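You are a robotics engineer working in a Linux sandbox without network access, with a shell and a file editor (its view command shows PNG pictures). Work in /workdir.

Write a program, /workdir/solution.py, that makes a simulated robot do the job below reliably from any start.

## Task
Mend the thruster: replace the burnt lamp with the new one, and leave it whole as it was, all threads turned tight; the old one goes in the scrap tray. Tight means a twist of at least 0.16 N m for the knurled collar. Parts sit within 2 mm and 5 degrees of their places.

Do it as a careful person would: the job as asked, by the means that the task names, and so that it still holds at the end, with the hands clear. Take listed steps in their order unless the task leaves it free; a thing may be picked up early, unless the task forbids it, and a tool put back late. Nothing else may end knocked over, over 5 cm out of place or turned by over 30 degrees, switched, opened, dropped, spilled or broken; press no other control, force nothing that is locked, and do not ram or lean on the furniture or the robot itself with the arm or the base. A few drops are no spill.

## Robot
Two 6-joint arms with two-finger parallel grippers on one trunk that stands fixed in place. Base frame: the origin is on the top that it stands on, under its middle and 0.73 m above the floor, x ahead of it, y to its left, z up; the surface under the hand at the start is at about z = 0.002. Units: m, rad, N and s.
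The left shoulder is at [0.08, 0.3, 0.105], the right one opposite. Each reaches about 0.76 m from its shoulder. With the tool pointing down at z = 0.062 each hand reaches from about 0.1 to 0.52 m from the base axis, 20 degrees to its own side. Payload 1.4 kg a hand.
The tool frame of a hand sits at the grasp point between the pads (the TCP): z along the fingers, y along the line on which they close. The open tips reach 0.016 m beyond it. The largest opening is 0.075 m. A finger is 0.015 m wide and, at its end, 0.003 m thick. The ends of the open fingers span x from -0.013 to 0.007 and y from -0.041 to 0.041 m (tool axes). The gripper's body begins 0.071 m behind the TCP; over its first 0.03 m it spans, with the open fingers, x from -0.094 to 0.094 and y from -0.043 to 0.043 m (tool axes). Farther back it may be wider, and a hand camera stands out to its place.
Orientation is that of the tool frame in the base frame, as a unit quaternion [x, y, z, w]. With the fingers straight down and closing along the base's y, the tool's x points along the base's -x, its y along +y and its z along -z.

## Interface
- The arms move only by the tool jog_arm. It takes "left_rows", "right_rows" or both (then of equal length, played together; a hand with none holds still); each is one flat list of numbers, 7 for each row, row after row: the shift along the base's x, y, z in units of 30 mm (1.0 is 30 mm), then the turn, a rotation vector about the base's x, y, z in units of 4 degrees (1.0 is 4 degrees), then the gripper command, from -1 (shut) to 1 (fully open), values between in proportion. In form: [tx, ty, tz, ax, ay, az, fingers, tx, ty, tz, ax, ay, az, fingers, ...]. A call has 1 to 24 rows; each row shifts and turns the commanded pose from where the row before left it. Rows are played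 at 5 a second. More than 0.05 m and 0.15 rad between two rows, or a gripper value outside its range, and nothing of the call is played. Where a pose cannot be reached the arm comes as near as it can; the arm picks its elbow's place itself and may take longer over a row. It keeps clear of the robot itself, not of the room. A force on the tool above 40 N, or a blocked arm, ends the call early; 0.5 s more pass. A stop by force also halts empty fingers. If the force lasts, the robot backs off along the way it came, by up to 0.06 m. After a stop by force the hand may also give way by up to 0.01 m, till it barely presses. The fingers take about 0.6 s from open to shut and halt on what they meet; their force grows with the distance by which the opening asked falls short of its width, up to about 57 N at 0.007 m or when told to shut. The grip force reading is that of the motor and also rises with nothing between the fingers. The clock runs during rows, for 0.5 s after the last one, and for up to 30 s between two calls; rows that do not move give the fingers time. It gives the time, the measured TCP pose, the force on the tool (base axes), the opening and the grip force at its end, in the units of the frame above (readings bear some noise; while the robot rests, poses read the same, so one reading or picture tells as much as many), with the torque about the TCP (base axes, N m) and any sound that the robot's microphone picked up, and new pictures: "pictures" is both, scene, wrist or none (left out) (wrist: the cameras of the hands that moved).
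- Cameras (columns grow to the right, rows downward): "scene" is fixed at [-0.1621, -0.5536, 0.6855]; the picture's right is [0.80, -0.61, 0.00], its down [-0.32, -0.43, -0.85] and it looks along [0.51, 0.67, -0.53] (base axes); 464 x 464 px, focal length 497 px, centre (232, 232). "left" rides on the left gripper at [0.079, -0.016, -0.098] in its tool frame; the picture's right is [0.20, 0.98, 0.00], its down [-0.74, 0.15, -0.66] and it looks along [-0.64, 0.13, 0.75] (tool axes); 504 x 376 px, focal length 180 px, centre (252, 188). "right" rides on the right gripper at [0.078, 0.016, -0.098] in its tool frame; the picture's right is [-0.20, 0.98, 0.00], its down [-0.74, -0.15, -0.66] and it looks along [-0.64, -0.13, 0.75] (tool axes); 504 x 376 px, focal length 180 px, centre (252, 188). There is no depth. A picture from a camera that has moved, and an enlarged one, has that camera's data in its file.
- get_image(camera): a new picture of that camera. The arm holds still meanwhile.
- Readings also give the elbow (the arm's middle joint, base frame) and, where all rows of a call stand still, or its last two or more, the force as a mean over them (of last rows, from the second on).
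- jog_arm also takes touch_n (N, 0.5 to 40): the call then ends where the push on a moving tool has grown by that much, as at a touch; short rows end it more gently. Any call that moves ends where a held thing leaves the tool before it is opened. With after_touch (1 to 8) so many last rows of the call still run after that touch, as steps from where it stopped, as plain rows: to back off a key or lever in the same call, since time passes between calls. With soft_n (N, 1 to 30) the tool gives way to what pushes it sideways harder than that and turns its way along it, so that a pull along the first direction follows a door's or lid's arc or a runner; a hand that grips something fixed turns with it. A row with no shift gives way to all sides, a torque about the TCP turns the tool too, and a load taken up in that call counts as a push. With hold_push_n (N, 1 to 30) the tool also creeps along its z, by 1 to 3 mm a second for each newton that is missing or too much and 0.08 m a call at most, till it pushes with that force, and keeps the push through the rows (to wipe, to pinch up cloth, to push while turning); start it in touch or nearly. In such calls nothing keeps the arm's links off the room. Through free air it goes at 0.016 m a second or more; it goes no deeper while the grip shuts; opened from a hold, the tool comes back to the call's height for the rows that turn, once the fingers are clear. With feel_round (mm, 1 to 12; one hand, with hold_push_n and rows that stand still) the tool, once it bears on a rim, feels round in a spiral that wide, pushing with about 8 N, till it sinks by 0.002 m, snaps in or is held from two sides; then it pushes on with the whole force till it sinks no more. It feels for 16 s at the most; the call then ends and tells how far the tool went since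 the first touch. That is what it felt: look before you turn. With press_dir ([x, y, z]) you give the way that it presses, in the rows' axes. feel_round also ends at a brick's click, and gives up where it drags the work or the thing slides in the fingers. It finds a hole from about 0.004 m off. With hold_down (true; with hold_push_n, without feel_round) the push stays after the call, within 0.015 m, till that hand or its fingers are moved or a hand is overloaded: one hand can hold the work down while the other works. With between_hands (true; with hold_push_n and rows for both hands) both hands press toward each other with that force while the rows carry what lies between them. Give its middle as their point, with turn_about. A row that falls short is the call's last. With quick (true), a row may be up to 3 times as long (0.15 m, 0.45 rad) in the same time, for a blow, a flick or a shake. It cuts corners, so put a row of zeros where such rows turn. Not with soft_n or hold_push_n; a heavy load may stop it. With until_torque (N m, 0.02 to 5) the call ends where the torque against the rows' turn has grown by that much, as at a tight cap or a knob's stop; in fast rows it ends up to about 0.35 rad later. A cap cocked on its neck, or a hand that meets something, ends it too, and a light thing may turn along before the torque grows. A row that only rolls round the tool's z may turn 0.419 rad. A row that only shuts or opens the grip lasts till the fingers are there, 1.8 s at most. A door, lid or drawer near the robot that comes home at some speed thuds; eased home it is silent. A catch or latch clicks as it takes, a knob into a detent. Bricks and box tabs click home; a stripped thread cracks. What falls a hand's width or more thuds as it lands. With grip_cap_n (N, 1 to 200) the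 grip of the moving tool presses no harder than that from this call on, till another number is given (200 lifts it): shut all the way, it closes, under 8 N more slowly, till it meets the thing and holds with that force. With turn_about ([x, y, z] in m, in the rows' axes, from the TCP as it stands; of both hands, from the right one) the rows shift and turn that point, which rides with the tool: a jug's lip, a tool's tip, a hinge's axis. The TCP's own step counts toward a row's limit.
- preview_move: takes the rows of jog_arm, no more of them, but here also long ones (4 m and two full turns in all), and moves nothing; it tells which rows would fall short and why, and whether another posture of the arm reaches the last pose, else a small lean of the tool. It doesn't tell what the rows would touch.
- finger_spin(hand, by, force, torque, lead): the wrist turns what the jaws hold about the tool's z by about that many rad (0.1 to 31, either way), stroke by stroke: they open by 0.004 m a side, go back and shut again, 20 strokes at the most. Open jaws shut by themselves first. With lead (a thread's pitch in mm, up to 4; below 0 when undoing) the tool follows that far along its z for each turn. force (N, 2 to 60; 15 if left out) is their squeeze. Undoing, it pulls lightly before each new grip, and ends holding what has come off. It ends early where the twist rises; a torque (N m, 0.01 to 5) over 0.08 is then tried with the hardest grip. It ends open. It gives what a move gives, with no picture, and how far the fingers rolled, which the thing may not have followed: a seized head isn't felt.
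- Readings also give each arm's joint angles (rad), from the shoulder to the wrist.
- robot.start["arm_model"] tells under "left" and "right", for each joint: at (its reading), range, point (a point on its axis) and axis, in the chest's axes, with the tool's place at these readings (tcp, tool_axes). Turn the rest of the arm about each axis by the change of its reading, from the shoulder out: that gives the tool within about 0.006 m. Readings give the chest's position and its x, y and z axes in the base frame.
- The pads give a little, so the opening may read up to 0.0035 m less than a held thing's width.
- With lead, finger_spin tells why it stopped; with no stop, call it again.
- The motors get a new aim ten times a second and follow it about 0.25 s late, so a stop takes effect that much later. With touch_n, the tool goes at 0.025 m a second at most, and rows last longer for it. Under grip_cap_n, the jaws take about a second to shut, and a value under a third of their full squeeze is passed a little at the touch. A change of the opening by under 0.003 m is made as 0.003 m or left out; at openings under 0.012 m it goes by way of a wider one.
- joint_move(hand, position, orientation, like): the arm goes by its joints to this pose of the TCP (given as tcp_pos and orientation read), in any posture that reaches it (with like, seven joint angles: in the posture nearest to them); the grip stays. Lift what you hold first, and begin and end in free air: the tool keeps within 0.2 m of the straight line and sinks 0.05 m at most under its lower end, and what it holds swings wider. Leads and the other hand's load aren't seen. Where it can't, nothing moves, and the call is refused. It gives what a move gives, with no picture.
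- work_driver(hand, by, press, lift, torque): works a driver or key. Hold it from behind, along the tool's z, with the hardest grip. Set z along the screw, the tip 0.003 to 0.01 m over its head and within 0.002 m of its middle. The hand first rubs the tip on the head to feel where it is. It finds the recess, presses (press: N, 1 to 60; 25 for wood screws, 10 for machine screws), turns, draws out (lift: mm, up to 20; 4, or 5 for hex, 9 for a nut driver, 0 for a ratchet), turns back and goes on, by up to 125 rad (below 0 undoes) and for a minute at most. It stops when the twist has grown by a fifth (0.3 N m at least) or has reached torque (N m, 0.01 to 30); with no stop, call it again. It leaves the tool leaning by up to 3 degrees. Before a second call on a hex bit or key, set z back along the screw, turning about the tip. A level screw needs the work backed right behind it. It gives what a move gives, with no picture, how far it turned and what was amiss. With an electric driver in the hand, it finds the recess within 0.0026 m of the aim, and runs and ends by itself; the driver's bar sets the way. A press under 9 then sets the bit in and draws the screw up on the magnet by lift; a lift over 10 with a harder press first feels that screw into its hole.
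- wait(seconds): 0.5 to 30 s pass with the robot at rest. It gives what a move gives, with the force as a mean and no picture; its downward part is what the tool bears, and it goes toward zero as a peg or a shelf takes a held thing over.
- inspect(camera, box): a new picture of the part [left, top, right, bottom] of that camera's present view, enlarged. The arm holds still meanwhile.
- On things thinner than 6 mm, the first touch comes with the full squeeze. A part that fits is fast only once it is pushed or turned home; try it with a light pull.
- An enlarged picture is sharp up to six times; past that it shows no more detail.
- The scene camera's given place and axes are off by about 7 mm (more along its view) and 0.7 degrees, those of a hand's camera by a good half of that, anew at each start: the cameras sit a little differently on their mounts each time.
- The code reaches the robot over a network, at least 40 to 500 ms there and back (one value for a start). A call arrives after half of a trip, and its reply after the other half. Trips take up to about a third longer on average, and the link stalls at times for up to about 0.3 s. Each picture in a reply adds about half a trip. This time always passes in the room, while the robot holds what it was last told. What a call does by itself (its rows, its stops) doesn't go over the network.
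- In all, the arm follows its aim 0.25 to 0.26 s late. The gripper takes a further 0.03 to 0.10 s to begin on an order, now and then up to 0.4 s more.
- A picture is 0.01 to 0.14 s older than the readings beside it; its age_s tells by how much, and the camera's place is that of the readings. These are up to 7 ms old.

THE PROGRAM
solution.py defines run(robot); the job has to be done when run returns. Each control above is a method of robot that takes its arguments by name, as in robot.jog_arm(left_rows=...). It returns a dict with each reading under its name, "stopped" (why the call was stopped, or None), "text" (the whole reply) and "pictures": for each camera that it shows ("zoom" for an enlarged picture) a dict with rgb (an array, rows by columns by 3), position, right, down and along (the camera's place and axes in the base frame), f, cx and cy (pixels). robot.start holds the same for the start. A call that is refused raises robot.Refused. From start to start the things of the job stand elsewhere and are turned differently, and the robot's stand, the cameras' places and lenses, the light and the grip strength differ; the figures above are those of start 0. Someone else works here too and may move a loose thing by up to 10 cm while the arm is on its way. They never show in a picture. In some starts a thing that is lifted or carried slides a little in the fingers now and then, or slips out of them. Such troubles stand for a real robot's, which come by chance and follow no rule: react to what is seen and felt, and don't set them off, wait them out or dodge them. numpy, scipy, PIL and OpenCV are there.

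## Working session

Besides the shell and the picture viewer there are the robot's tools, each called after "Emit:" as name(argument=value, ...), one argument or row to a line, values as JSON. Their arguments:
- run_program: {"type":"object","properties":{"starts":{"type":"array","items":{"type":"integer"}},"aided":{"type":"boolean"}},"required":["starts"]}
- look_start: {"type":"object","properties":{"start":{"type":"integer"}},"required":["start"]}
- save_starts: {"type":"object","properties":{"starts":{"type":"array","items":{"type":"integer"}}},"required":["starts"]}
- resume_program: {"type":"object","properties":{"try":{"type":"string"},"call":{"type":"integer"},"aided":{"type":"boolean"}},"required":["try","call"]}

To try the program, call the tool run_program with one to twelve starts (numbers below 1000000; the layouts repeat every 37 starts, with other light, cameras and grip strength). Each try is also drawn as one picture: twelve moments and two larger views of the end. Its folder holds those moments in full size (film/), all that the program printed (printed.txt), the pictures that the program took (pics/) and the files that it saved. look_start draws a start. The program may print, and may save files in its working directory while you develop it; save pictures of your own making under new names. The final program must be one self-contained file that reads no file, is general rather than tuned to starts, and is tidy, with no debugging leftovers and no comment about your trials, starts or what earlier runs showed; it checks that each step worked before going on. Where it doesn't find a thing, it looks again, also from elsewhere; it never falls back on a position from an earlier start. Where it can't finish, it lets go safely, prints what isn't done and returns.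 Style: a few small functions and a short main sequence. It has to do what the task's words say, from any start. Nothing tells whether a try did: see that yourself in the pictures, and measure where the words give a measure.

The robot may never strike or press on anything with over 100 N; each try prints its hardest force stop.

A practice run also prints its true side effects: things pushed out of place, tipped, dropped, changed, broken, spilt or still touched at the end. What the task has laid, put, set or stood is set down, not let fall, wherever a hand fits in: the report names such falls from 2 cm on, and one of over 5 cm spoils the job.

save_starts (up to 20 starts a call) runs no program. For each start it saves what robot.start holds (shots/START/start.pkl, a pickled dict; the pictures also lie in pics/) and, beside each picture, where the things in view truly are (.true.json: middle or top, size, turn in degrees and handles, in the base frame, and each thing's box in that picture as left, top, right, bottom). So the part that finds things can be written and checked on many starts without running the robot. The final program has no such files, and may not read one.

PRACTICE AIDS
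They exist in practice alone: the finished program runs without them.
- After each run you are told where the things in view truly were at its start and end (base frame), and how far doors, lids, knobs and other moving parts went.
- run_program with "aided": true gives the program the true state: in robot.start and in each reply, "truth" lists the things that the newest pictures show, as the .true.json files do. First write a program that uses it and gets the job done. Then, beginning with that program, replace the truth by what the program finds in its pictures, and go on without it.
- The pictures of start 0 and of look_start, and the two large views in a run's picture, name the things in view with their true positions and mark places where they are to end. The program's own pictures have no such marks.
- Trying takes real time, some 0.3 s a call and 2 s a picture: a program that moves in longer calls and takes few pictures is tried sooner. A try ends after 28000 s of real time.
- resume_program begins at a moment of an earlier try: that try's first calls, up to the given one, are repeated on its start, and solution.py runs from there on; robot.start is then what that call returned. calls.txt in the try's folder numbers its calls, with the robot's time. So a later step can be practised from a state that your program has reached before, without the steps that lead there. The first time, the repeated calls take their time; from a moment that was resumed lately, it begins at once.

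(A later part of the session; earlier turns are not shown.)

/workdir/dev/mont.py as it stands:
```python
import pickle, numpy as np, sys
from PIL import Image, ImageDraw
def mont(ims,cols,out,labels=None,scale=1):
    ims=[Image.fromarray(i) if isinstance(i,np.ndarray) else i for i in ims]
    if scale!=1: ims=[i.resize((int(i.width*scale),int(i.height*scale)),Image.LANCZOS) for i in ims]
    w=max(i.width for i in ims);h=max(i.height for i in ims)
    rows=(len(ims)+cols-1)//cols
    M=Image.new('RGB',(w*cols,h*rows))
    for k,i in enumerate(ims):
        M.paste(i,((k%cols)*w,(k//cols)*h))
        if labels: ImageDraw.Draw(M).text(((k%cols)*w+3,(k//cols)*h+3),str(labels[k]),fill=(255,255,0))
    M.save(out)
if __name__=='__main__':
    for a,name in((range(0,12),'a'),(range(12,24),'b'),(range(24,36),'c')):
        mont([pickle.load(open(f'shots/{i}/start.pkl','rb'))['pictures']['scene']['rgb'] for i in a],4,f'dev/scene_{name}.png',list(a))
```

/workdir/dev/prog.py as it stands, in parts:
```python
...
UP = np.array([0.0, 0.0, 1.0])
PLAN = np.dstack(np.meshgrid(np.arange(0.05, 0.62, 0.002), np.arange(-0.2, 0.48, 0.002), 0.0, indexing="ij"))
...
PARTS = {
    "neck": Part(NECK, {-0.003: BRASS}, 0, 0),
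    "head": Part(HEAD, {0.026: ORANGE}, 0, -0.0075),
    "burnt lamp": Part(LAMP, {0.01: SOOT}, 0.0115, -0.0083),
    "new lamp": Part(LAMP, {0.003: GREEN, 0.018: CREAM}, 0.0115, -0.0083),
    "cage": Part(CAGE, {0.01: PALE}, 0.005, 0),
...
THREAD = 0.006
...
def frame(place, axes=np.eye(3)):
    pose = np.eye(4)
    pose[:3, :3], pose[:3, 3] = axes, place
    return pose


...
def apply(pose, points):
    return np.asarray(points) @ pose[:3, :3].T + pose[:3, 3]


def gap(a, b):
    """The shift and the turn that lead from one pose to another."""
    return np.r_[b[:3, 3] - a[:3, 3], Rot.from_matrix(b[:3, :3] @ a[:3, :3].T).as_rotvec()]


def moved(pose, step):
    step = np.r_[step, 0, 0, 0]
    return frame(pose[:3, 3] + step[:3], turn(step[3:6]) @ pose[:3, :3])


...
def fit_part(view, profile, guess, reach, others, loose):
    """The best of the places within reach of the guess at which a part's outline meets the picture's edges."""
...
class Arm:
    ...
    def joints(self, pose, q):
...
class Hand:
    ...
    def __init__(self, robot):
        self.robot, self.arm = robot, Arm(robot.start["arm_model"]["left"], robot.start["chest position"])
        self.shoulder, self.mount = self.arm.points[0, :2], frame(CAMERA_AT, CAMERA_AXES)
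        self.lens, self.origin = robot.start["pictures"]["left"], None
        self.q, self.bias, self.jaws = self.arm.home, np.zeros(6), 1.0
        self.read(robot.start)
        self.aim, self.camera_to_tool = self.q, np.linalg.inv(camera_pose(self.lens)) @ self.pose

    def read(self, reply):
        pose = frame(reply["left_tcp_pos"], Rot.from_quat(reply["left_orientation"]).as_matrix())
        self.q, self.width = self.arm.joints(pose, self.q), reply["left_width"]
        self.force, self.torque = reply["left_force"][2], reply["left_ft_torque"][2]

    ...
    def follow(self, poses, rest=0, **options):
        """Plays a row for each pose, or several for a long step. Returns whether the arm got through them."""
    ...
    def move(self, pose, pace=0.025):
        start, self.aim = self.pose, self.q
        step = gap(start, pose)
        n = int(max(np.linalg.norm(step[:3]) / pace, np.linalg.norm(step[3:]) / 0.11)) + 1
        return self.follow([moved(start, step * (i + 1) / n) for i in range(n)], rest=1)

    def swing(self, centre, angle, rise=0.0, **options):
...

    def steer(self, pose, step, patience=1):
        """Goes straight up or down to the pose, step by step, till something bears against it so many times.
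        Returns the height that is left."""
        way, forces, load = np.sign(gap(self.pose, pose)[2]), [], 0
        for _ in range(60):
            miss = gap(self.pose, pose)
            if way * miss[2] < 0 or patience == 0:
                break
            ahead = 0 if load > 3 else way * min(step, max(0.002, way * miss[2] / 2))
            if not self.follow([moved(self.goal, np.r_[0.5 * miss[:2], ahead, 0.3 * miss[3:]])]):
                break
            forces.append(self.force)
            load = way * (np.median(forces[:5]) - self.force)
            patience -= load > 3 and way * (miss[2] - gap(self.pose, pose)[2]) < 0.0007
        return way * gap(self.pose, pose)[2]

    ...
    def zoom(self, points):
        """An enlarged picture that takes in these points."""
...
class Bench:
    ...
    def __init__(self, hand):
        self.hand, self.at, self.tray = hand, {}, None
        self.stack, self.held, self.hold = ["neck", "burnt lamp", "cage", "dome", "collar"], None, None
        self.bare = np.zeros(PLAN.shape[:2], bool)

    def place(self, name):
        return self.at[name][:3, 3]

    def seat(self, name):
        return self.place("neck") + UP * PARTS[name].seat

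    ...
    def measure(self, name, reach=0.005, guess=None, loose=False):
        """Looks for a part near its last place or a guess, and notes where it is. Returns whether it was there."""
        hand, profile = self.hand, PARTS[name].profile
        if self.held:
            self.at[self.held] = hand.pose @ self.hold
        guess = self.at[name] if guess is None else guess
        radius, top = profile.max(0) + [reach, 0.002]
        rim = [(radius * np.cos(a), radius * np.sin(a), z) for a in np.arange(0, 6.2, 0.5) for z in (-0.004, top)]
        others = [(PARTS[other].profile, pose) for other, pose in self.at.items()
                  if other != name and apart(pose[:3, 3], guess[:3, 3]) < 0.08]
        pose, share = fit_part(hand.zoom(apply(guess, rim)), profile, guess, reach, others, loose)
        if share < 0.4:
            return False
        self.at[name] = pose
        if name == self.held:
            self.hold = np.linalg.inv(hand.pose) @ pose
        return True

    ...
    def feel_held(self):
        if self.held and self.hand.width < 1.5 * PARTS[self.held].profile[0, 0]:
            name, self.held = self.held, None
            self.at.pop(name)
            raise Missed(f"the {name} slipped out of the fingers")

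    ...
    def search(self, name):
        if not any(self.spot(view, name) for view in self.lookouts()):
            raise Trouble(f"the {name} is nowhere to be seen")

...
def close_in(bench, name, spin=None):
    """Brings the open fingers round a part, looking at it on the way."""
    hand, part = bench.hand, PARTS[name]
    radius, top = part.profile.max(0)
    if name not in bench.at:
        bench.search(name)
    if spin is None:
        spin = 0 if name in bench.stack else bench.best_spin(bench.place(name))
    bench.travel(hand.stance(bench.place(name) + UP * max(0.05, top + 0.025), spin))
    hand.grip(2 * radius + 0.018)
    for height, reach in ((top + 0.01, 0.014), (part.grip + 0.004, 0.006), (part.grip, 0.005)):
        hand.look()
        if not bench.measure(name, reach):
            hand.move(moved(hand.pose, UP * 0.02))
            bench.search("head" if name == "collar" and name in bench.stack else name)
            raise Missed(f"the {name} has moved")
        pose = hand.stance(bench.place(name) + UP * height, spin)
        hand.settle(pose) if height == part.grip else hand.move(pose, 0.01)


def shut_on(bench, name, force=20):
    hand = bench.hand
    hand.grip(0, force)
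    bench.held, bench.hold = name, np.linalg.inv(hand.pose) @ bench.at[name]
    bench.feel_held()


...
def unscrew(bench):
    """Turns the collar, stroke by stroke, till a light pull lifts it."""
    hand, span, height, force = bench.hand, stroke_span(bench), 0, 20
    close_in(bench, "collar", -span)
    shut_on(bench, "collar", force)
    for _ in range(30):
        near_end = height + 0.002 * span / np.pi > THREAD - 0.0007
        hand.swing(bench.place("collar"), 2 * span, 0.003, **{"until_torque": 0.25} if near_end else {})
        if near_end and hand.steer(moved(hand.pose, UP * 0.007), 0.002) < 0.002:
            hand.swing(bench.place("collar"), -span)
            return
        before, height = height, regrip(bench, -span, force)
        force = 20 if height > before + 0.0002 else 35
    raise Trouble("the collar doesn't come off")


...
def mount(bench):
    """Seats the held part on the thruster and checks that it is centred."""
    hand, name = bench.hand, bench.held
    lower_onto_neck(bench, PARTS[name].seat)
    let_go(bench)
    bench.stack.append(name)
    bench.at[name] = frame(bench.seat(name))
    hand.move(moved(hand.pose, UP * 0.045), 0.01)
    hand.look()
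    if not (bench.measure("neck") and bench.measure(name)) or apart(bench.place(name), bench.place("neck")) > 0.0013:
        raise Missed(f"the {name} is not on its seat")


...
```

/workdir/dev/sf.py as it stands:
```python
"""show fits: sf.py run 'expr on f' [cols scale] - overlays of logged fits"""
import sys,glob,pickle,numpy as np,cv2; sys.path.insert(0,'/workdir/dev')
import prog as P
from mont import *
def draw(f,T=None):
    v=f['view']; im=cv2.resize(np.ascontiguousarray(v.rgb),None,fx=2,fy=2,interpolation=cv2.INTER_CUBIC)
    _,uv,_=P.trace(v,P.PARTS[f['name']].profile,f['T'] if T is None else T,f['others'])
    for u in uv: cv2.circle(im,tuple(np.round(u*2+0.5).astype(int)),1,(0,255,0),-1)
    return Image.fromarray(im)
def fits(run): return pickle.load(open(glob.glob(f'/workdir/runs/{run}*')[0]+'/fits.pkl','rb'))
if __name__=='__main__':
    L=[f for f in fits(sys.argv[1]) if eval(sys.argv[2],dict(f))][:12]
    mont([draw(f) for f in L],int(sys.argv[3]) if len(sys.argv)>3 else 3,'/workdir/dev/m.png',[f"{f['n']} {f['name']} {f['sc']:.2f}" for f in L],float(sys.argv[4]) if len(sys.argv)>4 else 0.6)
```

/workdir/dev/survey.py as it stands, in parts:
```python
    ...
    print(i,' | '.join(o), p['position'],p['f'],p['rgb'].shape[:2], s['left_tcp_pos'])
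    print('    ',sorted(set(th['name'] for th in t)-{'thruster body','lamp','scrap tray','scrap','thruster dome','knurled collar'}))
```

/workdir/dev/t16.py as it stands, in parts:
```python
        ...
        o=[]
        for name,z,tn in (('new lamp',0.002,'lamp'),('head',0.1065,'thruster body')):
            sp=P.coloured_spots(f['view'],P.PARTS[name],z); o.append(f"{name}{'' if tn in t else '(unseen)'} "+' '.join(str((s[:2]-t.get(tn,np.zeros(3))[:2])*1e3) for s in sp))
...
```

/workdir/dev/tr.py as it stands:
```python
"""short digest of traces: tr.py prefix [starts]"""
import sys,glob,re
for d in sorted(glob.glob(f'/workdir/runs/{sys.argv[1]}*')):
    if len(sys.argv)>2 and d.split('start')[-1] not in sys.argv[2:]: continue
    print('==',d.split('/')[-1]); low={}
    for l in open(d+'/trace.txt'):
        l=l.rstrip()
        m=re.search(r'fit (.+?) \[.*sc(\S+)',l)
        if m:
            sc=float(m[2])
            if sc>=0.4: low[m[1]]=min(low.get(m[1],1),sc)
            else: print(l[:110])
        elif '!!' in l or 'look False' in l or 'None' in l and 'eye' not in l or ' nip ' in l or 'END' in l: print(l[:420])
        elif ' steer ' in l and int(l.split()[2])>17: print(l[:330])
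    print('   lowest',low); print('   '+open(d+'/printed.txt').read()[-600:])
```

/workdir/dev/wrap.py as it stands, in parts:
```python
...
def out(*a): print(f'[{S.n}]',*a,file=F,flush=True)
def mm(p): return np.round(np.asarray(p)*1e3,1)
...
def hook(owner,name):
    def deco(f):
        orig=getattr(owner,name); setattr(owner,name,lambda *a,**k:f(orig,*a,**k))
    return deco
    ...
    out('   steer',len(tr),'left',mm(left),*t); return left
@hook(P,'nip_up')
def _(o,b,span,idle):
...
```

```bash
cd /workdir; python3 dev/tr.py 025 | grep -v 'fit new lamp.*sc0.[0-2]' | cut -c1-330; tail -22 runs/025_start30/trace.txt | cut -c1-260 | sed 's/thruster body//; s/knurled collar//'; tail -12 runs/025_start17/trace.txt | cut -c1-200
```

```text
== 025_start1
[6]    fit new lamp [494.2 -79.5   2. ] d[-15.8  16.5   0. ]  sc0.33
[6]    tray None
[335]    steer 18 left 1.4 (0.3,-0.5,10.1|2) (0.3,0.1,9.6|3) (0.2,-0.4,9.3|1) (0.4,-0.7,4.4|-0) (0.2,0.2,1.6|2) (0.4,-0.9,1.3|4) (-0.2,0.1,1.5|2) (-0.1,-0.2,1.3|2) (-0.1,-0.3,1.2|5) (0.0,-0.6,1.2|3) (0.0,0.6,1.3|1) (0.0,0.4,1.4|5)
[383]    steer 18 left 0.5 (0.4,0.6,3.9|1) (0.1,0.7,1.5|2) (-0.1,-0.3,1.2|1) (-0.1,-0.4,1.2|3) (-0.0,-0.1,0.8|7) (-0.0,-0.3,0.8|3) (-0.1,0.2,0.8|5) (-0.1,-0.4,0.8|3) (0.1,-0.4,0.6|3) (0.2,-0.3,0.5|5) (0.2,-0.4,0.5|6) (0.2,-0.1,0.5|5)
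[433]    steer 21 left 0.9 (0.2,0.1,2.6|-0) (-0.0,-0.4,1.4|1) (-0.0,-0.1,1.2|2) (-0.2,-0.6,1.0|2) (-0.3,-0.4,1.0|2) (-0.2,-0.4,0.9|4) (-0.3,-0.1,0.9|4) (-0.2,-0.4,0.8|2) (-0.3,-0.2,0.9|3) (-0.2,0.1,0.8|6) (-0.0,0.0,0.7|5) (-0.2,0.4,0.9|4)
[487]    steer 20 left 1.0 (-0.7,-0.1,2.6|1) (-0.6,-0.0,1.5|1) (0.2,0.3,1.6|1) (0.1,-0.2,1.6|5) (0.1,-0.2,1.5|2) (0.0,-0.8,1.2|2) (0.0,0.1,1.2|3) (0.0,-0.2,1.1|4) (0.0,-0.2,1.1|3) (0.2,0.6,0.9|5) (0.2,-0.0,1.0|4) (0.3,-0.0,1.0|4)
[541]    steer 25 left 1.2 (0.2,-0.6,7.1|0) (-0.8,-0.7,3.0|-1) (-0.3,0.2,1.5|1) (-0.5,-0.4,1.5|1) (-0.5,-0.3,1.4|4) (-0.2,0.7,1.5|1) (-0.5,-1.0,1.3|2) (-0.7,-0.2,1.1|4) (-0.7,-0.1,1.0|4) (-0.6,0.1,1.1|2) (-0.6,0.0,1.1|4) (-0.5,-0.2,1.2|4)
[636]    nip False idle 0.04 0.01 0.06 0.01 0.07 0.0 0.04 0.02 0.06 0.05 0.02 0.01 0.02 0.08 0.0 0.05 0.06 0.04 0.09 0.05 0.03 0.06 0.02 0.08 0.06 0.05 0.01 0.04 0.04 0.05 thruster body[0.426, 0.294, 0.058]y-86t0 knurled collar[0.426, 0.294, 0.115]y44t0
[664]    nip True idle 0.04 0.07 0.05 0.04 0.08 0.04 0.06 -0.04 0.07 0.05 0.06 0.05 0.04 0.14 0.12 0.21 0.23 0.32 0.27 0.36 0.63 0.63 thruster body[0.427, 0.294, 0.058]y-91t0 knurled collar[0.427, 0.294, 0.114]y-33t0
[668] END real 482s elbow 0.3171 corner [576. 478.] thruster body[0.427, 0.294, 0.058]y-91t0 thruster dome[0.427, 0.294, 0.132]y-83t0 knurled collar[0.427, 0.294, 0.114]y-33t0
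   lowest {'head': 0.67, 'new lamp': 0.55, 'collar': 0.68, 'dome': 0.67, 'cage': 0.53, 'burnt lamp': 0.54, 'neck': 0.49}
   Once more: the dome is not on its seat.

== 025_start17
[421]    steer 19 left 0.7 (0.3,0.2,8.9|-1) (-0.1,0.5,6.1|0) (0.2,-0.5,3.0|0) (-0.0,-0.1,1.3|2) (0.1,0.1,1.2|3) (-0.1,-0.2,1.1|5) (-0.6,-0.4,1.3|4) (0.0,0.0,1.2|3) (-0.0,0.2,1.3|3) (-0.0,0.1,1.0|7) (0.4,0.1,0.7|6) (0.1,-0.1,0.7|7)
[453]    fit collar [228.1 176.4 151.7] d[-3.   2.7 -1. ] tilt[-0.9  0.3] sc0.30 hold[ 6.   0.7 20.2][-13.8  -
[454]    fit collar [229.1 175.5 150.6] d[-2.   1.8 -2.1] tilt[-1.1  1. ] sc0.36 hold[ 4.9  0.6 21.6][-13.1   
[461]    fit collar [298.1 265.8  22.2] d[-4.6 -2.7  0.2] tilt[ 0.2 -0. ] sc0.20 hold[ 5.7 -2.8 18.9][-15.9  -
[462]    fit collar [300.2 269.   19.6] d[-2.5  0.5 -2.5] tilt[-2.6  0.9] sc0.36 hold[ 4.8  0.6 21.8][-13.    
[464] END real 322s elbow 0.3509 corner [496. 528.] thruster body[0.219, 0.165, 0.058]y-99t0 lamp[0.219, 0.165, 0.115]y-143t0 thruster dome[0.219, 0.165, 0.132]y-85t0 knurled collar[0.293, 0.271, 0.01]y-19t0 burnt lamp[0.203, 0.383, 0.016]y-91t0 scrap tray[0.2, 0.383, 0.013]y-90t0
   lowest {'head': 0.67, 'new lamp': 0.58, 'collar': 0.72, 'dome': 0.66, 'cage': 0.49, 'burnt lamp': 0.55, 'neck': 0.48}
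   Can't screw the collar tight: the collar can't be made out in the hand. Not done: screw the collar tight
Can't set the part down: the collar can't be made out in the hand.

== 025_start20
[311]    fit new lamp [380.4 -69.2   2. ] d[-0.1  0.3  0. ]  sc0.39
[328]    fit new lamp [380.4 -69.    2. ] d[-0.1  0.4  0. ]  sc0.38
[413]    steer 22 left 0.8 (1.0,-0.9,9.7|3) (2.5,-3.0,4.3|2) (2.6,-2.4,4.4|2) (3.0,-1.3,4.2|3) (2.6,-2.3,4.0|1) (2.4,-2.4,3.8|2) (2.3,-1.4,2.6|1) (1.3,-1.6,1.6|5) (0.7,-0.1,1.0|3) (0.8,-0.0,0.9|3) (0.4,-0.6,0.8|6) (0.0,-1.1,0.8|5)
[517]    steer 21 left 1.9 (-0.5,-0.1,2.2|1) (-0.4,0.4,2.8|2) (-1.5,-1.2,2.1|0) (-0.5,-0.2,2.3|3) (-0.4,-0.0,2.2|6) (-0.4,-0.0,2.2|4) (-0.8,-0.7,2.3|3) (-0.2,0.3,2.1|5) (-0.2,0.3,2.0|3) (-0.2,0.2,1.9|6) (-0.1,0.2,1.9|5) (-0.1,0.2,1.9|4)
[572]    steer 24 left 1.9 (0.1,-0.0,5.0|0) (0.4,0.0,2.5|0) (0.6,0.1,2.4|0) (0.6,0.1,2.3|3) (0.6,0.1,2.3|1) (0.4,-0.4,2.3|3) (0.5,-0.1,2.2|0) (0.2,-0.7,2.0|2) (0.4,-0.1,2.1|4) (0.4,-0.1,2.0|3) (0.2,-0.4,1.9|2) (0.3,-0.2,1.9|3)
[669]    nip False idle 0.05 0.05 0.03 0.08 0.02 0.02 0.06 0.03 0.03 0.0 0.02 0.04 0.03 0.05 0.06 0.07 -0.01 0.02 0.0 0.05 0.08 0.07 0.02 0.08 0.05 0.04 0.06 0.06 0.02 0.06 thruster body[0.395, 0.084, 0.058]y-102t0 knurled collar[0.395, 0.084, 0.114]y24t0
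[695]    nip True idle 0.05 0.03 0.04 0.03 0.08 0.05 0.04 0.06 0.03 0.07 0.01 0.05 0.13 0.18 0.22 0.27 0.3 0.33 0.45 0.57 thruster body[0.396, 0.084, 0.058]y-102t0 knurled collar[0.396, 0.084, 0.114]y-45t0
[699] END real 515s elbow 0.3202 corner [594. 428.] thruster body[0.396, 0.084, 0.058]y-102t0 lamp[0.396, 0.084, 0.115]y94t0 thruster dome[0.396, 0.083, 0.132]y-108t0 knurled collar[0.396, 0.084, 0.114]y-45t0 burnt lamp[0.303, 0.284, 0.016]y-73t0
   lowest {'head': 0.68, 'new lamp': 0.41, 'collar': 0.67, 'dome': 0.7, 'cage': 0.5, 'burnt lamp': 0.52, 'neck': 0.47}
   Once more: the new lamp has moved.
Once more: the new lamp has moved.

== 025_start30
[5]    tray None
[125]   !! jog_arm: stopped in row 1 (left hand): the held thing left the tool; the commanded pose is now the measured one stopped in row 1 (left hand): the held thing left the tool; the commanded pose is now the measured one w 0.0446
[126]    fit collar [350.2 155.3 145.6] d[ 4.6 -1.8 -0.1] tilt[-1.8  2.6] sc0.13 hold[-4.1  0.9 20.7][-13.8   
[127]    fit collar [352.  145.8 144.8] d[  6.8 -11.4  -0.6] tilt[-2.8  1.8] sc0.14 hold[-9.4 -7.5 23.4][-13.3
[135] END real 127s elbow 0.334 corner [496. 478.] thruster body[0.334, 0.161, 0.058]y-40t0 lamp[0.149, 0.247, 0.012]y-7t0 thruster dome[0.334, 0.161, 0.132]y-40t0 knurled collar[0.334, 0.161, 0.119]y120t0 scrap tray[0.199, 0.12, 0.013]y-3t0
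   lowest {'head': 0.58, 'new lamp': 0.76, 'collar': 0.7}
   Can't take the collar off: the collar can't be made out in the hand. Not done: take the collar off; take the dome off; take the cage off; put the burnt lamp in the scrap tray; put the new lamp in; put the cage back; put the dome back; screw the collar tight
Can't set the part down: the collar slipped out of the fingers.

[67]   let_go collar w0.0673 T-0.03 [0.335, 0.161, 0.058]y-41t0 [0.335, 0.161, 0.116]y-52t0
[70]    fit collar [344.9 158.8 108.5] d[ 0.1 -0.  -0.8] tilt[ 0. -0.] sc0.75 
[73]   shut_on collar w0.0538 T0.02 [0.335, 0.161, 0.058]y-41t0 [0.335, 0.161, 0.116]y-52t0
[75]   let_go collar w0.0667 T-0.04 [0.335, 0.161, 0.058]y-41t0 [0.335, 0.161, 0.117]y68t0
[78]    fit collar [344.8 158.7 109.1] d[-0.1 -0.1 -0.5] tilt[ 0.1 -0.1] sc0.73 
[80]   shut_on collar w0.0545 T0.03 [0.335, 0.161, 0.058]y-41t0 [0.335, 0.161, 0.117]y68t0
[82]   let_go collar w0.0673 T0.0 [0.335, 0.161, 0.058]y-41t0 [0.335, 0.161, 0.117]y-172t0
[85]    fit collar [344.7 158.8 109.8] d[-0.   0.1 -0.2] tilt[ 0.  -0.1] sc0.72 
[88]   shut_on collar w0.0545 T0.01 [0.335, 0.161, 0.058]y-41t0 [0.335, 0.161, 0.117]y-172t0
[90]   let_go collar w0.0677 T-0.07 [0.335, 0.161, 0.058]y-41t0 [0.335, 0.161, 0.118]y-53t0
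[93]    fit collar [344.7 158.9 110.5] d[-0.   0.  -0.4] tilt[ 0.  -0.1] sc0.74 
[99]   shut_on collar w0.0538 T-0.02 [0.335, 0.161, 0.058]y-41t0 [0.335, 0.161, 0.118]y-53t0
[101]   let_go collar w0.0667 T-0.08 [0.334, 0.161, 0.058]y-40t0 [0.334, 0.161, 0.119]y67t0
[104]    fit collar [343.8 158.6 111.2] d[-1.  -0.3 -0.6] tilt[-0.  -0.1] sc0.73 
[109]   shut_on collar w0.0545 T-0.03 [0.334, 0.161, 0.058]y-40t0 [0.334, 0.161, 0.119]y67t0
[122]    steer 12 left -1.6 (-0.1,-0.1,-7.0|-3) (-0.1,0.1,-6.9|-5) (-0.2,0.1,-6.8|-6) (-0.2,0.2,-6.7|-7) (-0.3,-0.2,-6.5|-8) (-0.1,-0.3,-6.3|-7) (-0.2,0.2,-6.5|-9) (-0.1,0.1,-6.4|-8) (0.5,0.5,-5.7|-8) (-0.3,0.1,-4.8|-8) (-0.5,0.0,-1.2|-10) (-0.3,-0.2,1.6|-7)
[125]   !! jog_arm: stopped in row 1 (left hand): the held thing left the tool; the commanded pose is now the measured one stopped in row 1 (left hand): the held thing left the tool; the commanded pose is now the measured one w 0.0446
[125]    steer 2 left 0.5 (0.8,1.0,-24.1|-11) (1.5,-0.9,-0.5|-0)
[126]    fit collar [350.2 155.3 145.6] d[ 4.6 -1.8 -0.1] tilt[-1.8  2.6] sc0.13 hold[-4.1  0.9 20.7][-13.8   0.8]
[127]    fit collar [352.  145.8 144.8] d[  6.8 -11.4  -0.6] tilt[-2.8  1.8] sc0.14 hold[-9.4 -7.5 23.4][-13.3  -0.5]
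[127]    spin 0 at [310. 280.   2.] room 43.4
[135] END real 127s elbow 0.334 corner [496. 478.] [0.334, 0.161, 0.058]y-40t0 lamp[0.149, 0.247, 0.012]y-7t0 thruster dome[0.334, 0.161, 0.132]y-40t0 [0.334, 0.161, 0.119]y120t0 scrap tray[0.199, 0.12, 0.013]y-3t0
[435]    fit collar [301.4 270.7   2. ] d[0. 0. 0.]  sc0.81 
[438]    fit collar [301.5 270.7   2. ] d[0.1 0.  0. ]  sc0.85 
[446]   shut_on collar w0.054 T-0.02 thruster body[0.219, 0.165, 0.058]y-99t0 knurled collar[0.291, 0.274, 0.01]y-20t0
[448]    fit collar [299.6 270.9  35.3] d[-0.3 -0.2  0.1] tilt[ 0.5 -0.1] sc0.81 hold[ 1.8  0.5 20.2][-15.2  -0. ]
[452]    look True [ 2.3 12.1 -3.2] [ 0.4 -0.2  0.2] bias [-3.3  2.8 -1.4  0.8 -2.6 -3.9]
[453]    fit collar [228.1 176.4 151.7] d[-3.   2.7 -1. ] tilt[-0.9  0.3] sc0.30 hold[ 6.   0.7 20.2][-13.8  -0.1]
[454]    fit collar [229.1 175.5 150.6] d[-2.   1.8 -2.1] tilt[-1.1  1. ] sc0.36 hold[ 4.9  0.6 21.6][-13.1   0.4]
[454]    spin 0 at [300. 270.   2.] room 41.0
[458]    look True [  2.8 -11.5   2.2] [-0.5 -0.1 -0.1] bias [-1.   3.6 -2.5  1.  -2.5 -1.8]
[461]    fit collar [298.1 265.8  22.2] d[-4.6 -2.7  0.2] tilt[ 0.2 -0. ] sc0.20 hold[ 5.7 -2.8 18.9][-15.9  -0. ]
[462]    fit collar [300.2 269.   19.6] d[-2.5  0.5 -2.5] tilt[-2.6  0.9] sc0.36 hold[ 4.8  0.6 21.8][-13.    0.6]
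[464] END real 322s elbow 0.3509 corner [496. 528.] thruster body[0.219, 0.165, 0.058]y-99t0 lamp[0.219, 0.165, 0.115]y-143t0 thruster dome[0.219, 0.165, 0.132]y-85t0 knurled collar[0.293, 0.271, 0.01
```

```bash
cd /workdir && python3 - <<'E'
import sys; sys.path.insert(0,'/workdir/dev')
from sf import *
L=[f for f in fits('025_start17') if f['n'] in (448,453,454,462)]+[f for f in fits('025_start20') if f['n']>=311 and f['n']<420 and f['name'] in('new lamp','neck')][::2][:8]
mont([draw(f) for f in L],4,'/workdir/dev/m.png',[f"{f['n']} {f['name']} {f['sc']:.2f}" for f in L],0.48)
for f in L[:4]: print(f['n'],f['width'],[(t['centre'],t['tilt']) for t in f['truth'] if 'collar' in t['name']])
E
sed -n '/STEP 5/,/STEP 6/p' runs/025_start20/trace.txt | cut -c1-170 | grep -v 'sc0.[0-2]' | tail -32
```

```text
448 0.054 [([0.289, 0.274, 0.042], 1)]
453 0.0537 [([0.222, 0.176, 0.155], 3)]
454 0.0537 [([0.222, 0.176, 0.155], 3)]
462 0.0537 [([0.293, 0.271, 0.025], 4)]
[299]    spin 0 at [380.2 -67.9   2. ] room 42.5
[304]    look True [ 7.4  5.8 -1. ] [0.5 0.1 0.2] bias [ 0.1  0.5 -1.2 -0.8  1.1  1.5]
[305]    fit new lamp [380.6 -69.3   2. ] d[ 0.4 -1.4  0. ]  sc0.53 
[308]    fit new lamp [380.5 -69.5   2. ] d[-0.1 -0.2  0. ]  sc0.47 
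[311]    fit new lamp [380.4 -69.2   2. ] d[-0.1  0.3  0. ]  sc0.39 
[316]    look True [ 0.1 -4.6 -1.5] [-0.6 -0.5 -0.3] bias [ 1.1 -0.1 -0.4 -1.6  1.   2.4]
[317]    fit new lamp [380.2 -68.3   2. ] d[0.2 1.7 0. ]  sc0.59 
[317]    spin 0 at [380.2 -68.3   2. ] room 42.8
[321]    look True [ 5.9  5.4 -1. ] [ 0.7  0.2 -0. ] bias [ 0.3  0.4 -1.2 -0.8  1.1  1.5]
[322]    fit new lamp [380.5 -69.4   2. ] d[ 0.4 -1.1  0. ]  sc0.48 
[325]    fit new lamp [380.5 -69.4   2. ] d[-0. -0.  0.]  sc0.50 
[328]    fit new lamp [380.4 -69.    2. ] d[-0.1  0.4  0. ]  sc0.38 
[333]    look True [-0.6 -4.7 -1.6] [-0.7 -0.4 -0.3] bias [ 1.   0.  -0.4 -1.6  1.   2.4]
[334]    fit new lamp [380.1 -68.2   2. ] d[0.1 1.8 0. ]  sc0.63 
[334]    spin 0 at [380.1 -68.2   2. ] room 42.7
[338]    look True [ 6.9  6.6 -0.6] [0.6 0.1 0.1] bias [ 0.1  0.4 -1.1 -0.9  1.1  1.5]
[339]    fit new lamp [380.5 -69.2   2. ] d[ 0.3 -1.   0. ]  sc0.52 
[342]    fit new lamp [380.3 -69.4   2. ] d[-0.2 -0.3  0. ]  sc0.48 
[345]    fit new lamp [380.4 -69.1   2. ] d[0.1 0.3 0. ]  sc0.41 
[354]   shut_on new lamp w0.0189 T0.01 lamp[0.371, -0.067, 0.01]y80t0
[356]    fit new lamp [383.5 -69.9  30.5] d[ 4.4  0.2 -2.8] tilt[-0.9  0.2] sc0.54 hold[ 2.5  0.5 33.7][-14.5  -0.3]
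[361]    fit new lamp [404.2  77.3 132.6] d[-0.4 -1.6 -1.1] tilt[0.7 0.5] sc0.59 hold[ 2.5  0.4 33.9][-14.8   0.6]
[362]    fit neck [405.9  81.4 114. ] d[ 0.4 -0.2  0. ]  sc0.65 
[379]    steer 15 left 9.8 (1.1,0.9,19.0|-1) (-0.8,0.1,15.7|-1) (0.0,-0.1,13.1|-1) (0.3,-0.4,10.2|0) (0.5,0.1,10.4|3) (0.4,-0.1,10.3|2) (0.9,1.0,10.0|6) (0.1,-0.7,10.0|2)
[386]    steer 7 left -0.5 (0.5,-0.7,-20.4|1) (-2.3,1.3,-19.4|-0) (-0.4,0.3,-15.1|-1) (-0.4,0.3,-9.4|-2) (0.0,-0.0,-2.0|0) (-0.3,0.3,-0.4|-0) (0.1,-0.1,0.5|-1)
[389]    fit new lamp [407.1  82.3 132.9] d[-0.4  0.4  0.1] tilt[ 1.4 -1.1] sc0.58 hold[ 3.   0.5 33.6][-16.4   0.3]
[390]    fit neck [405.7  81.2 114. ] d[-0.2 -0.2  0. ]  sc0.68 
[413]    steer 22 left 0.8 (1.0,-0.9,9.7|3) (2.5,-3.0,4.3|2) (2.6,-2.4,4.4|2) (3.0,-1.3,4.2|3) (2.6,-2.3,4.0|1) (2.4,-2.4,3.8|2) (2.3,-1.4,2.6|1) (1.3,-1.6,1.6|5) (0.7,-0
[414]   let_go new lamp w0.0318 T-0.03 lamp[0.395, 0.084, 0.115]y95t0
[417]    fit neck [405.7  81.2 114. ] d[ 0. -0.  0.]  sc0.75 
[418]    fit new lamp [405.4  81.3 105.7] d[-0.3  0.1  0. ]  sc0.66 
[418] STEP 6 put the cage back real 298s thruster body[0.395, 0.084, 0.058]y-102t0
```

View /workdir/dev/m.png

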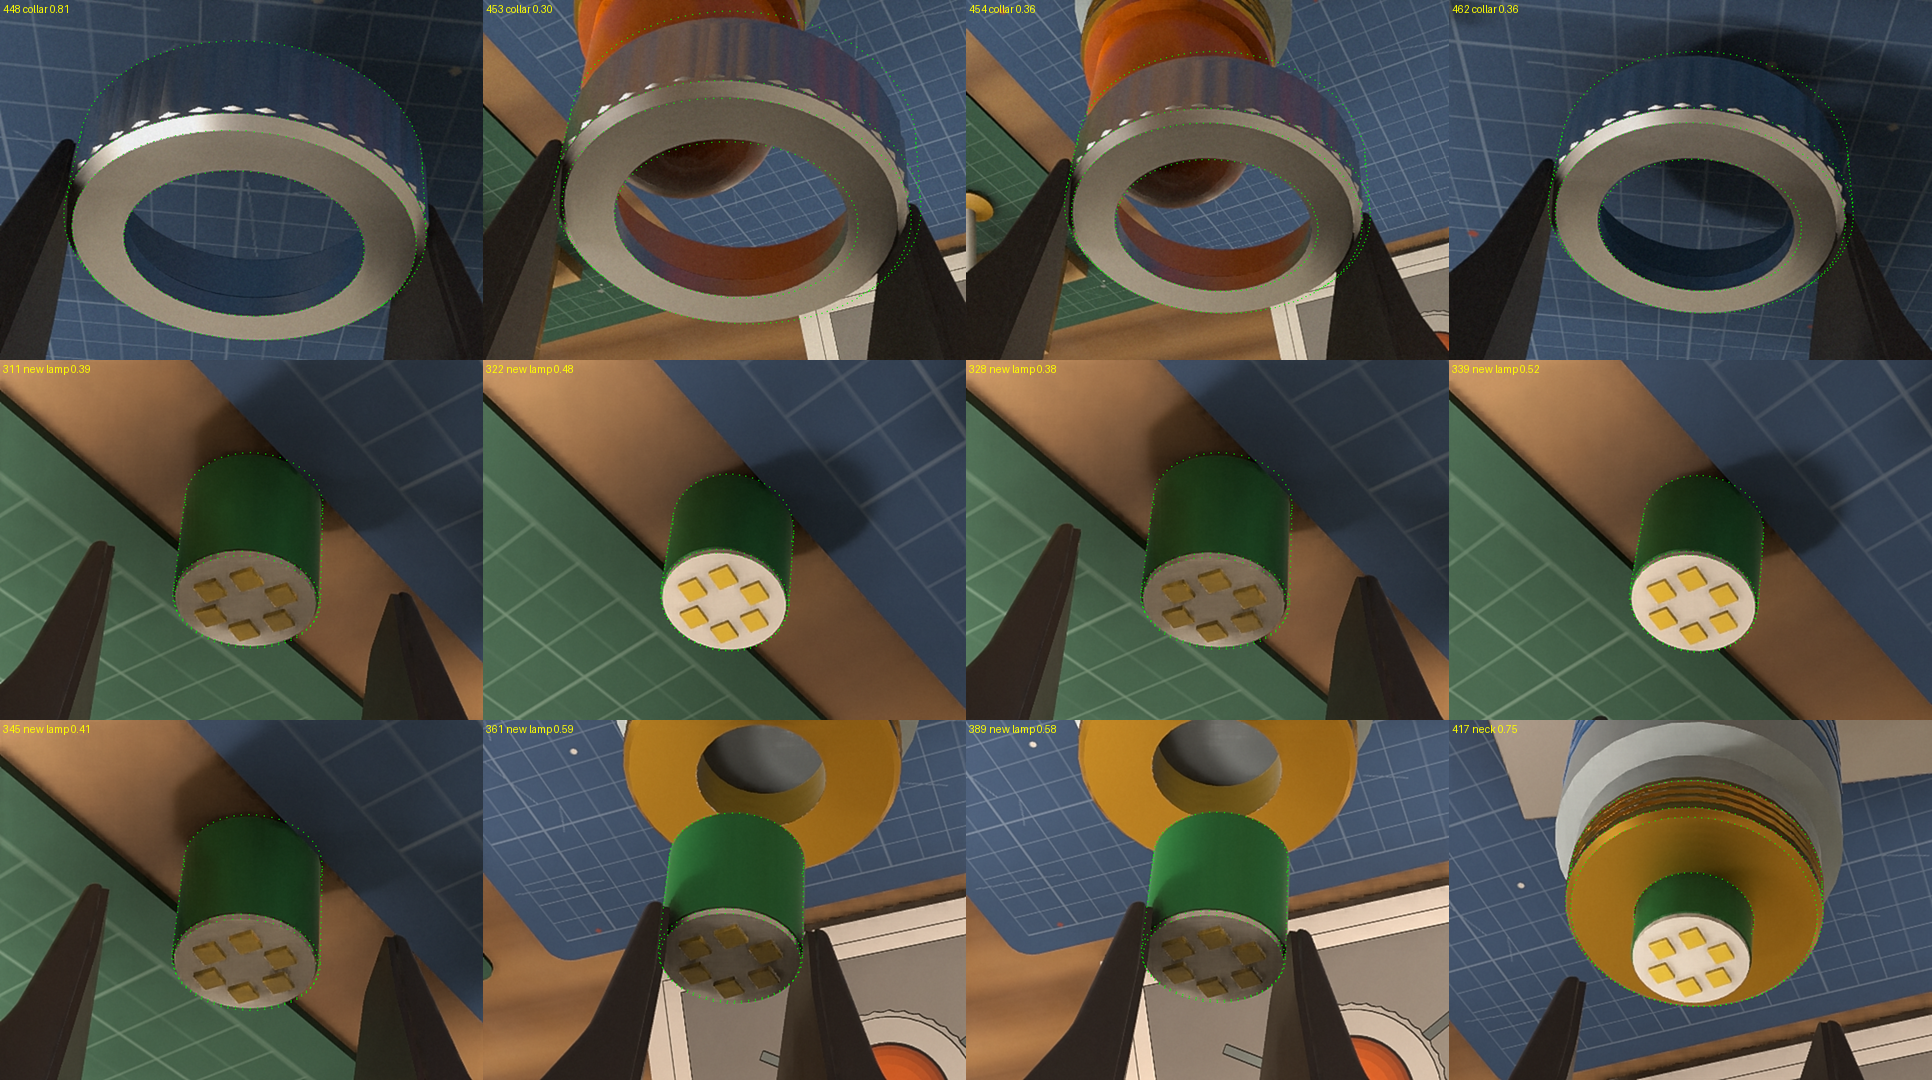

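```bash
cd /workdir && python3 - <<'E'
s=open('dev/prog.py').read()
def rep(a,b,n=1):
    global s
    assert s.count(a)>=1,a
    s=s.replace(a,b)
# several heights for loose parts
rep('''        pose, share = fit_part(hand.zoom(apply(guess, rim)), profile, guess, reach, others, loose)
        if share < 0.4:
''','''        view, fits = hand.zoom(apply(guess, rim)), []
        for drop in (0, 0.003, -0.003, 0.006, 0.009) if loose else (0,):
            fits.append(fit_part(view, profile, moved(guess, -drop * UP), reach, others, loose))
            pose, share = max(fits, key=lambda fit: fit[1])
            if share > 0.52:
                break
        if share < 0.4:
''')
rep('''self.q, self.bias, self.jaws = self.arm.home, np.zeros(6), 1.0''','''self.q, self.bias, self.jaws, self.idle = self.arm.home, np.zeros(6), 1.0, 0.0''')
rep('''        return self.follow([moved(start, step * (i + 1) / n) for i in range(n)], rest=1)
''','''        through = self.follow([moved(start, step * (i + 1) / n) for i in range(n)], rest=1)
        self.idle += 0.2 * through * (self.force - self.idle)
        return through
''')
rep('def steer(self, pose, step, patience=1):','def steer(self, pose, step, patience=2):')
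rep('''        way, forces, load = np.sign(gap(self.pose, pose)[2]), [], 0
''','''        way, load = np.sign(gap(self.pose, pose)[2]), 0
''')
rep('''            forces.append(self.force)
            load = way * (np.median(forces[:5]) - self.force)
''','''            load = way * (self.idle - self.force)
''')
rep('''        if self.held and self.hand.width < 1.5 * PARTS[self.held].profile[0, 0]:
            name, self.held = self.held, None
            self.at.pop(name)
''','''        if self.held and self.hand.width < self.least_width:
            name, self.held = self.held, None
            if name in self.stack:
                self.at[name] = frame(self.seat(name))
            else:
                self.at.pop(name)
''')
rep('''        self.bare = np.zeros(PLAN.shape[:2], bool)
''','''        self.least_width, self.bare = 0, np.zeros(PLAN.shape[:2], bool)
''')
rep('''    bench.held, bench.hold = name, np.linalg.inv(hand.pose) @ bench.at[name]
''','''    bench.held, bench.hold = name, np.linalg.inv(hand.pose) @ bench.at[name]
    bench.least_width = max(hand.width - 0.005, 1.4 * PARTS[name].profile[0, 0])
''')
rep('''        if not bench.measure(name, reach):
            hand.move''','''        if not bench.measure(name, reach, frame(bench.place(name)), loose=name == "collar" or name not in bench.stack):
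            hand.move''')
rep('> THREAD - 0.0007','> THREAD - 0.0001')
rep('> 0.0013:\n        raise Missed','> 0.002:\n        raise Missed')
open('dev/prog.py','w').write(s)
E
sed -i 's/^rep_dummy//' dev/prog.py; python3 -c "
import sys; sys.path.insert(0,'dev'); import prog"; python3 - <<'E'
import sys; sys.path.insert(0,'/workdir/dev')
from sf import *
np.set_printoptions(precision=1,suppress=True)
for run,ns,loose in (('025_start17',(453,461),True),('025_start20',(305,308,311,328,345),True)):
  for f in fits(run):
    if f['n'] in ns:
      o=[]
      for dz in (0,0.003,-0.003,0.006):
        T,sc=P.fit_part(f['view'],P.PARTS[f['name']].profile,P.moved(f['guess'],-dz*P.UP),f['reach'],f['others'],loose); o.append(f"{sc:.2f}{(np.linalg.inv(f['tool'])@T)[:3,3]*1e3 if f['held'] else T[:3,3]*1e3}")
      print(f['n'],*o)
E
```

```text
453 0.30[ 6.   0.7 20.2] 0.75[ 1.9  0.4 25.4] 0.20[-3.1  1.7 17.7] 0.76[ 1.9  0.4 25.4]
461 0.20[ 5.7 -2.8 18.9] 0.81[ 1.9  0.4 25.4] 0.20[-2.8 -0.  18.6] 0.81[ 1.9  0.4 25.4]
305 0.70[381.3 -70.2   0.5] 0.69[381.3 -70.2   0.6] 0.70[381.3 -70.2   0.5] 0.68[381.3 -70.2   0.5]
308 0.61[381.3 -70.3   0.6] 0.61[381.3 -70.3   0.6] 0.62[381.2 -70.3   1.1] 0.62[381.3 -70.3   0.6]
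311 0.65[381.9 -70.7   0.1] 0.63[381.9 -70.8   0.1] 0.60[381.7 -70.5   0.4] 0.64[381.9 -70.8   0.1]
328 0.61[382.1 -70.8  -0.1] 0.61[382.1 -70.8  -0.1] 0.56[382.1 -70.8  -0.1] 0.61[382.1 -70.8  -0.2]
345 0.63[381.7 -70.4   0.3] 0.64[381.7 -70.4   0.3] 0.60[381.8 -70.5   0.7] 0.56[382.  -70.8   0.2]
```

```bash
cd /workdir && python3 - <<'E'
s=open('dev/wrap.py').read()
s=s.replace('''@hook(P,'nip_up')''','''@hook(P.Hand,'settle')
def _(o,h,pose,*a,**k):
    S.trace=[]; first=mm(h.pose[:3,3]-pose[:3,3]); o(h,pose,*a,**k); tr,S.trace=S.trace,None; t=[]
    if len(tr)<5: return
    for r in tr:
        e=mm(h.arm.pose(h.arm.joints(P.frame(r['left_tcp_pos'],P.Rot.from_quat(r['left_orientation']).as_matrix()),h.q)+h.bias)[:3,3]-pose[:3,3]); t.append(f"({e[0]},{e[1]},{e[2]}|{r['left_force'][2]:.0f})")
    out('   settle',len(tr),first,*t,np.degrees(P.gap(h.pose,pose)[3:]))
@hook(P,'nip_up')''')
open('dev/wrap.py','w').write(s)
s=open('dev/tr.py').read()
s=s.replace("            else: print(l[:110])","            elif sc>0.33 or 'hold' in l: print(l[:130])")
s=s.replace("""elif '!!' in l or 'look False' in l or 'None' in l and 'eye' not in l or ' nip ' in l or 'END' in l: print(l[:420])""","""elif 'END' in l or 'nip True' in l: print(re.sub('thruster |knurled |scrap |vane ','',re.sub(r'idle (\\S+) .*((\\s\\S+){9} thruster body)',r'idle \\1 ..\\2',l))[:330])
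        elif '!!' in l or 'look False' in l: print(l[:200])""")
s=s.replace("""        elif ' steer ' in l and int(l.split()[2])>17: print(l[:330])\n""","""        elif ' steer ' in l and float(l.split()[4])>3.5 and '|-' not in l[-8:]: print(l[:30],l[-75:])\n""")
s=s.replace("        if m:\n","""        h=re.search(r'hold\\[(.*?)\\]',l)
        if 'shut_on' in l: last=None
        if h and float(m[2])>=0.4:
            z=float(h[1].split()[2]); plan={'collar':19.9,'dome':24.7,'cage':20.8}.get(m[1],27.1)
            if abs(z-(plan if last is None else last))>(3 if last is None else 1.5): print('   slid?',last,l[:140])
            last=z
        if m:
""").replace("low={}","low={}; last=None")
open('dev/tr.py','w').write(s)
E
python3 dev/tr.py 025
```

```text
== 025_start1
[664]    nip True idle 0.04 .. 0.14 0.12 0.21 0.23 0.32 0.27 0.36 0.63 0.63 body[0.427, 0.294, 0.058]y-91t0 collar[0.427, 0.294, 0.114]y-33t0
[668] END real 482s elbow 0.3171 corner [576. 478.] body[0.427, 0.294, 0.058]y-91t0 dome[0.427, 0.294, 0.132]y-83t0 collar[0.427, 0.294, 0.114]y-33t0
   lowest {'head': 0.67, 'new lamp': 0.55, 'collar': 0.68, 'dome': 0.67, 'cage': 0.53, 'burnt lamp': 0.54, 'neck': 0.49}
   Once more: the dome is not on its seat.

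== 025_start17
[453]    fit collar [228.1 176.4 151.7] d[-3.   2.7 -1. ] tilt[-0.9  0.3] sc0.30 hold[ 6.   0.7 20.2][-13.8  -0.1]
[454]    fit collar [229.1 175.5 150.6] d[-2.   1.8 -2.1] tilt[-1.1  1. ] sc0.36 hold[ 4.9  0.6 21.6][-13.1   0.4]
[461]    fit collar [298.1 265.8  22.2] d[-4.6 -2.7  0.2] tilt[ 0.2 -0. ] sc0.20 hold[ 5.7 -2.8 18.9][-15.9  -0. ]
[462]    fit collar [300.2 269.   19.6] d[-2.5  0.5 -2.5] tilt[-2.6  0.9] sc0.36 hold[ 4.8  0.6 21.8][-13.    0.6]
[464] END real 322s elbow 0.3509 corner [496. 528.] body[0.219, 0.165, 0.058]y-99t0 lamp[0.219, 0.165, 0.115]y-143t0 dome[0.219, 0.165, 0.132]y-85t0 collar[0.293, 0.271, 0.01]y-19t0 burnt lamp[0.203, 0.383, 0.016]y-91t0 tray[0.2, 0.383, 0.013]y-90t0
   lowest {'head': 0.67, 'new lamp': 0.58, 'collar': 0.72, 'dome': 0.66, 'cage': 0.49, 'burnt lamp': 0.55, 'neck': 0.48}
   Can't screw the collar tight: the collar can't be made out in the hand. Not done: screw the collar tight
Can't set the part down: the collar can't be made out in the hand.

== 025_start20
[311]    fit new lamp [380.4 -69.2   2. ] d[-0.1  0.3  0. ]  sc0.39
[328]    fit new lamp [380.4 -69.    2. ] d[-0.1  0.4  0. ]  sc0.38
   slid? None [356]    fit new lamp [383.5 -69.9  30.5] d[ 4.4  0.2 -2.8] tilt[-0.9  0.2] sc0.54 hold[ 2.5  0.5 33.7][-14.5  -0.3]
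[379]    steer 15 left 9.8 (1. 0.0|2) (0.2,-0.4,10.0|4) (0.3,-0.3,9.8|2) (0.3,-0.4,9.7|3) (0.4,-0.3,9.8|4)
[695]    nip True idle 0.05 .. 0.05 0.13 0.18 0.22 0.27 0.3 0.33 0.45 0.57 body[0.396, 0.084, 0.058]y-102t0 collar[0.396, 0.084, 0.114]y-45t0
[699] END real 515s elbow 0.3202 corner [594. 428.] body[0.396, 0.084, 0.058]y-102t0 lamp[0.396, 0.084, 0.115]y94t0 dome[0.396, 0.083, 0.132]y-108t0 collar[0.396, 0.084, 0.114]y-45t0 burnt lamp[0.303, 0.284, 0.016]y-73t0
   lowest {'head': 0.68, 'new lamp': 0.41, 'collar': 0.67, 'dome': 0.7, 'cage': 0.5, 'burnt lamp': 0.52, 'neck': 0.47}
   Once more: the new lamp has moved.
Once more: the new lamp has moved.

== 025_start30
[125]   !! jog_arm: stopped in row 1 (left hand): the held thing left the tool; the commanded pose is now the measured one stopped in row 1 (left hand): the held thing left the tool; the commanded pos
[126]    fit collar [350.2 155.3 145.6] d[ 4.6 -1.8 -0.1] tilt[-1.8  2.6] sc0.13 hold[-4.1  0.9 20.7][-13.8   0.8]
[127]    fit collar [352.  145.8 144.8] d[  6.8 -11.4  -0.6] tilt[-2.8  1.8] sc0.14 hold[-9.4 -7.5 23.4][-13.3  -0.5]
[135] END real 127s elbow 0.334 corner [496. 478.] body[0.334, 0.161, 0.058]y-40t0 lamp[0.149, 0.247, 0.012]y-7t0 dome[0.334, 0.161, 0.132]y-40t0 collar[0.334, 0.161, 0.119]y120t0 tray[0.199, 0.12, 0.013]y-3t0
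   lowest {'head': 0.58, 'new lamp': 0.76, 'collar': 0.7}
   Can't take the collar off: the collar can't be made out in the hand. Not done: take the collar off; take the dome off; take the cage off; put the burnt lamp in the scrap tray; put the new lamp in; put the cage back; put the dome back; screw the collar tight
Can't set the part down: the collar slipped out of the fingers.
```

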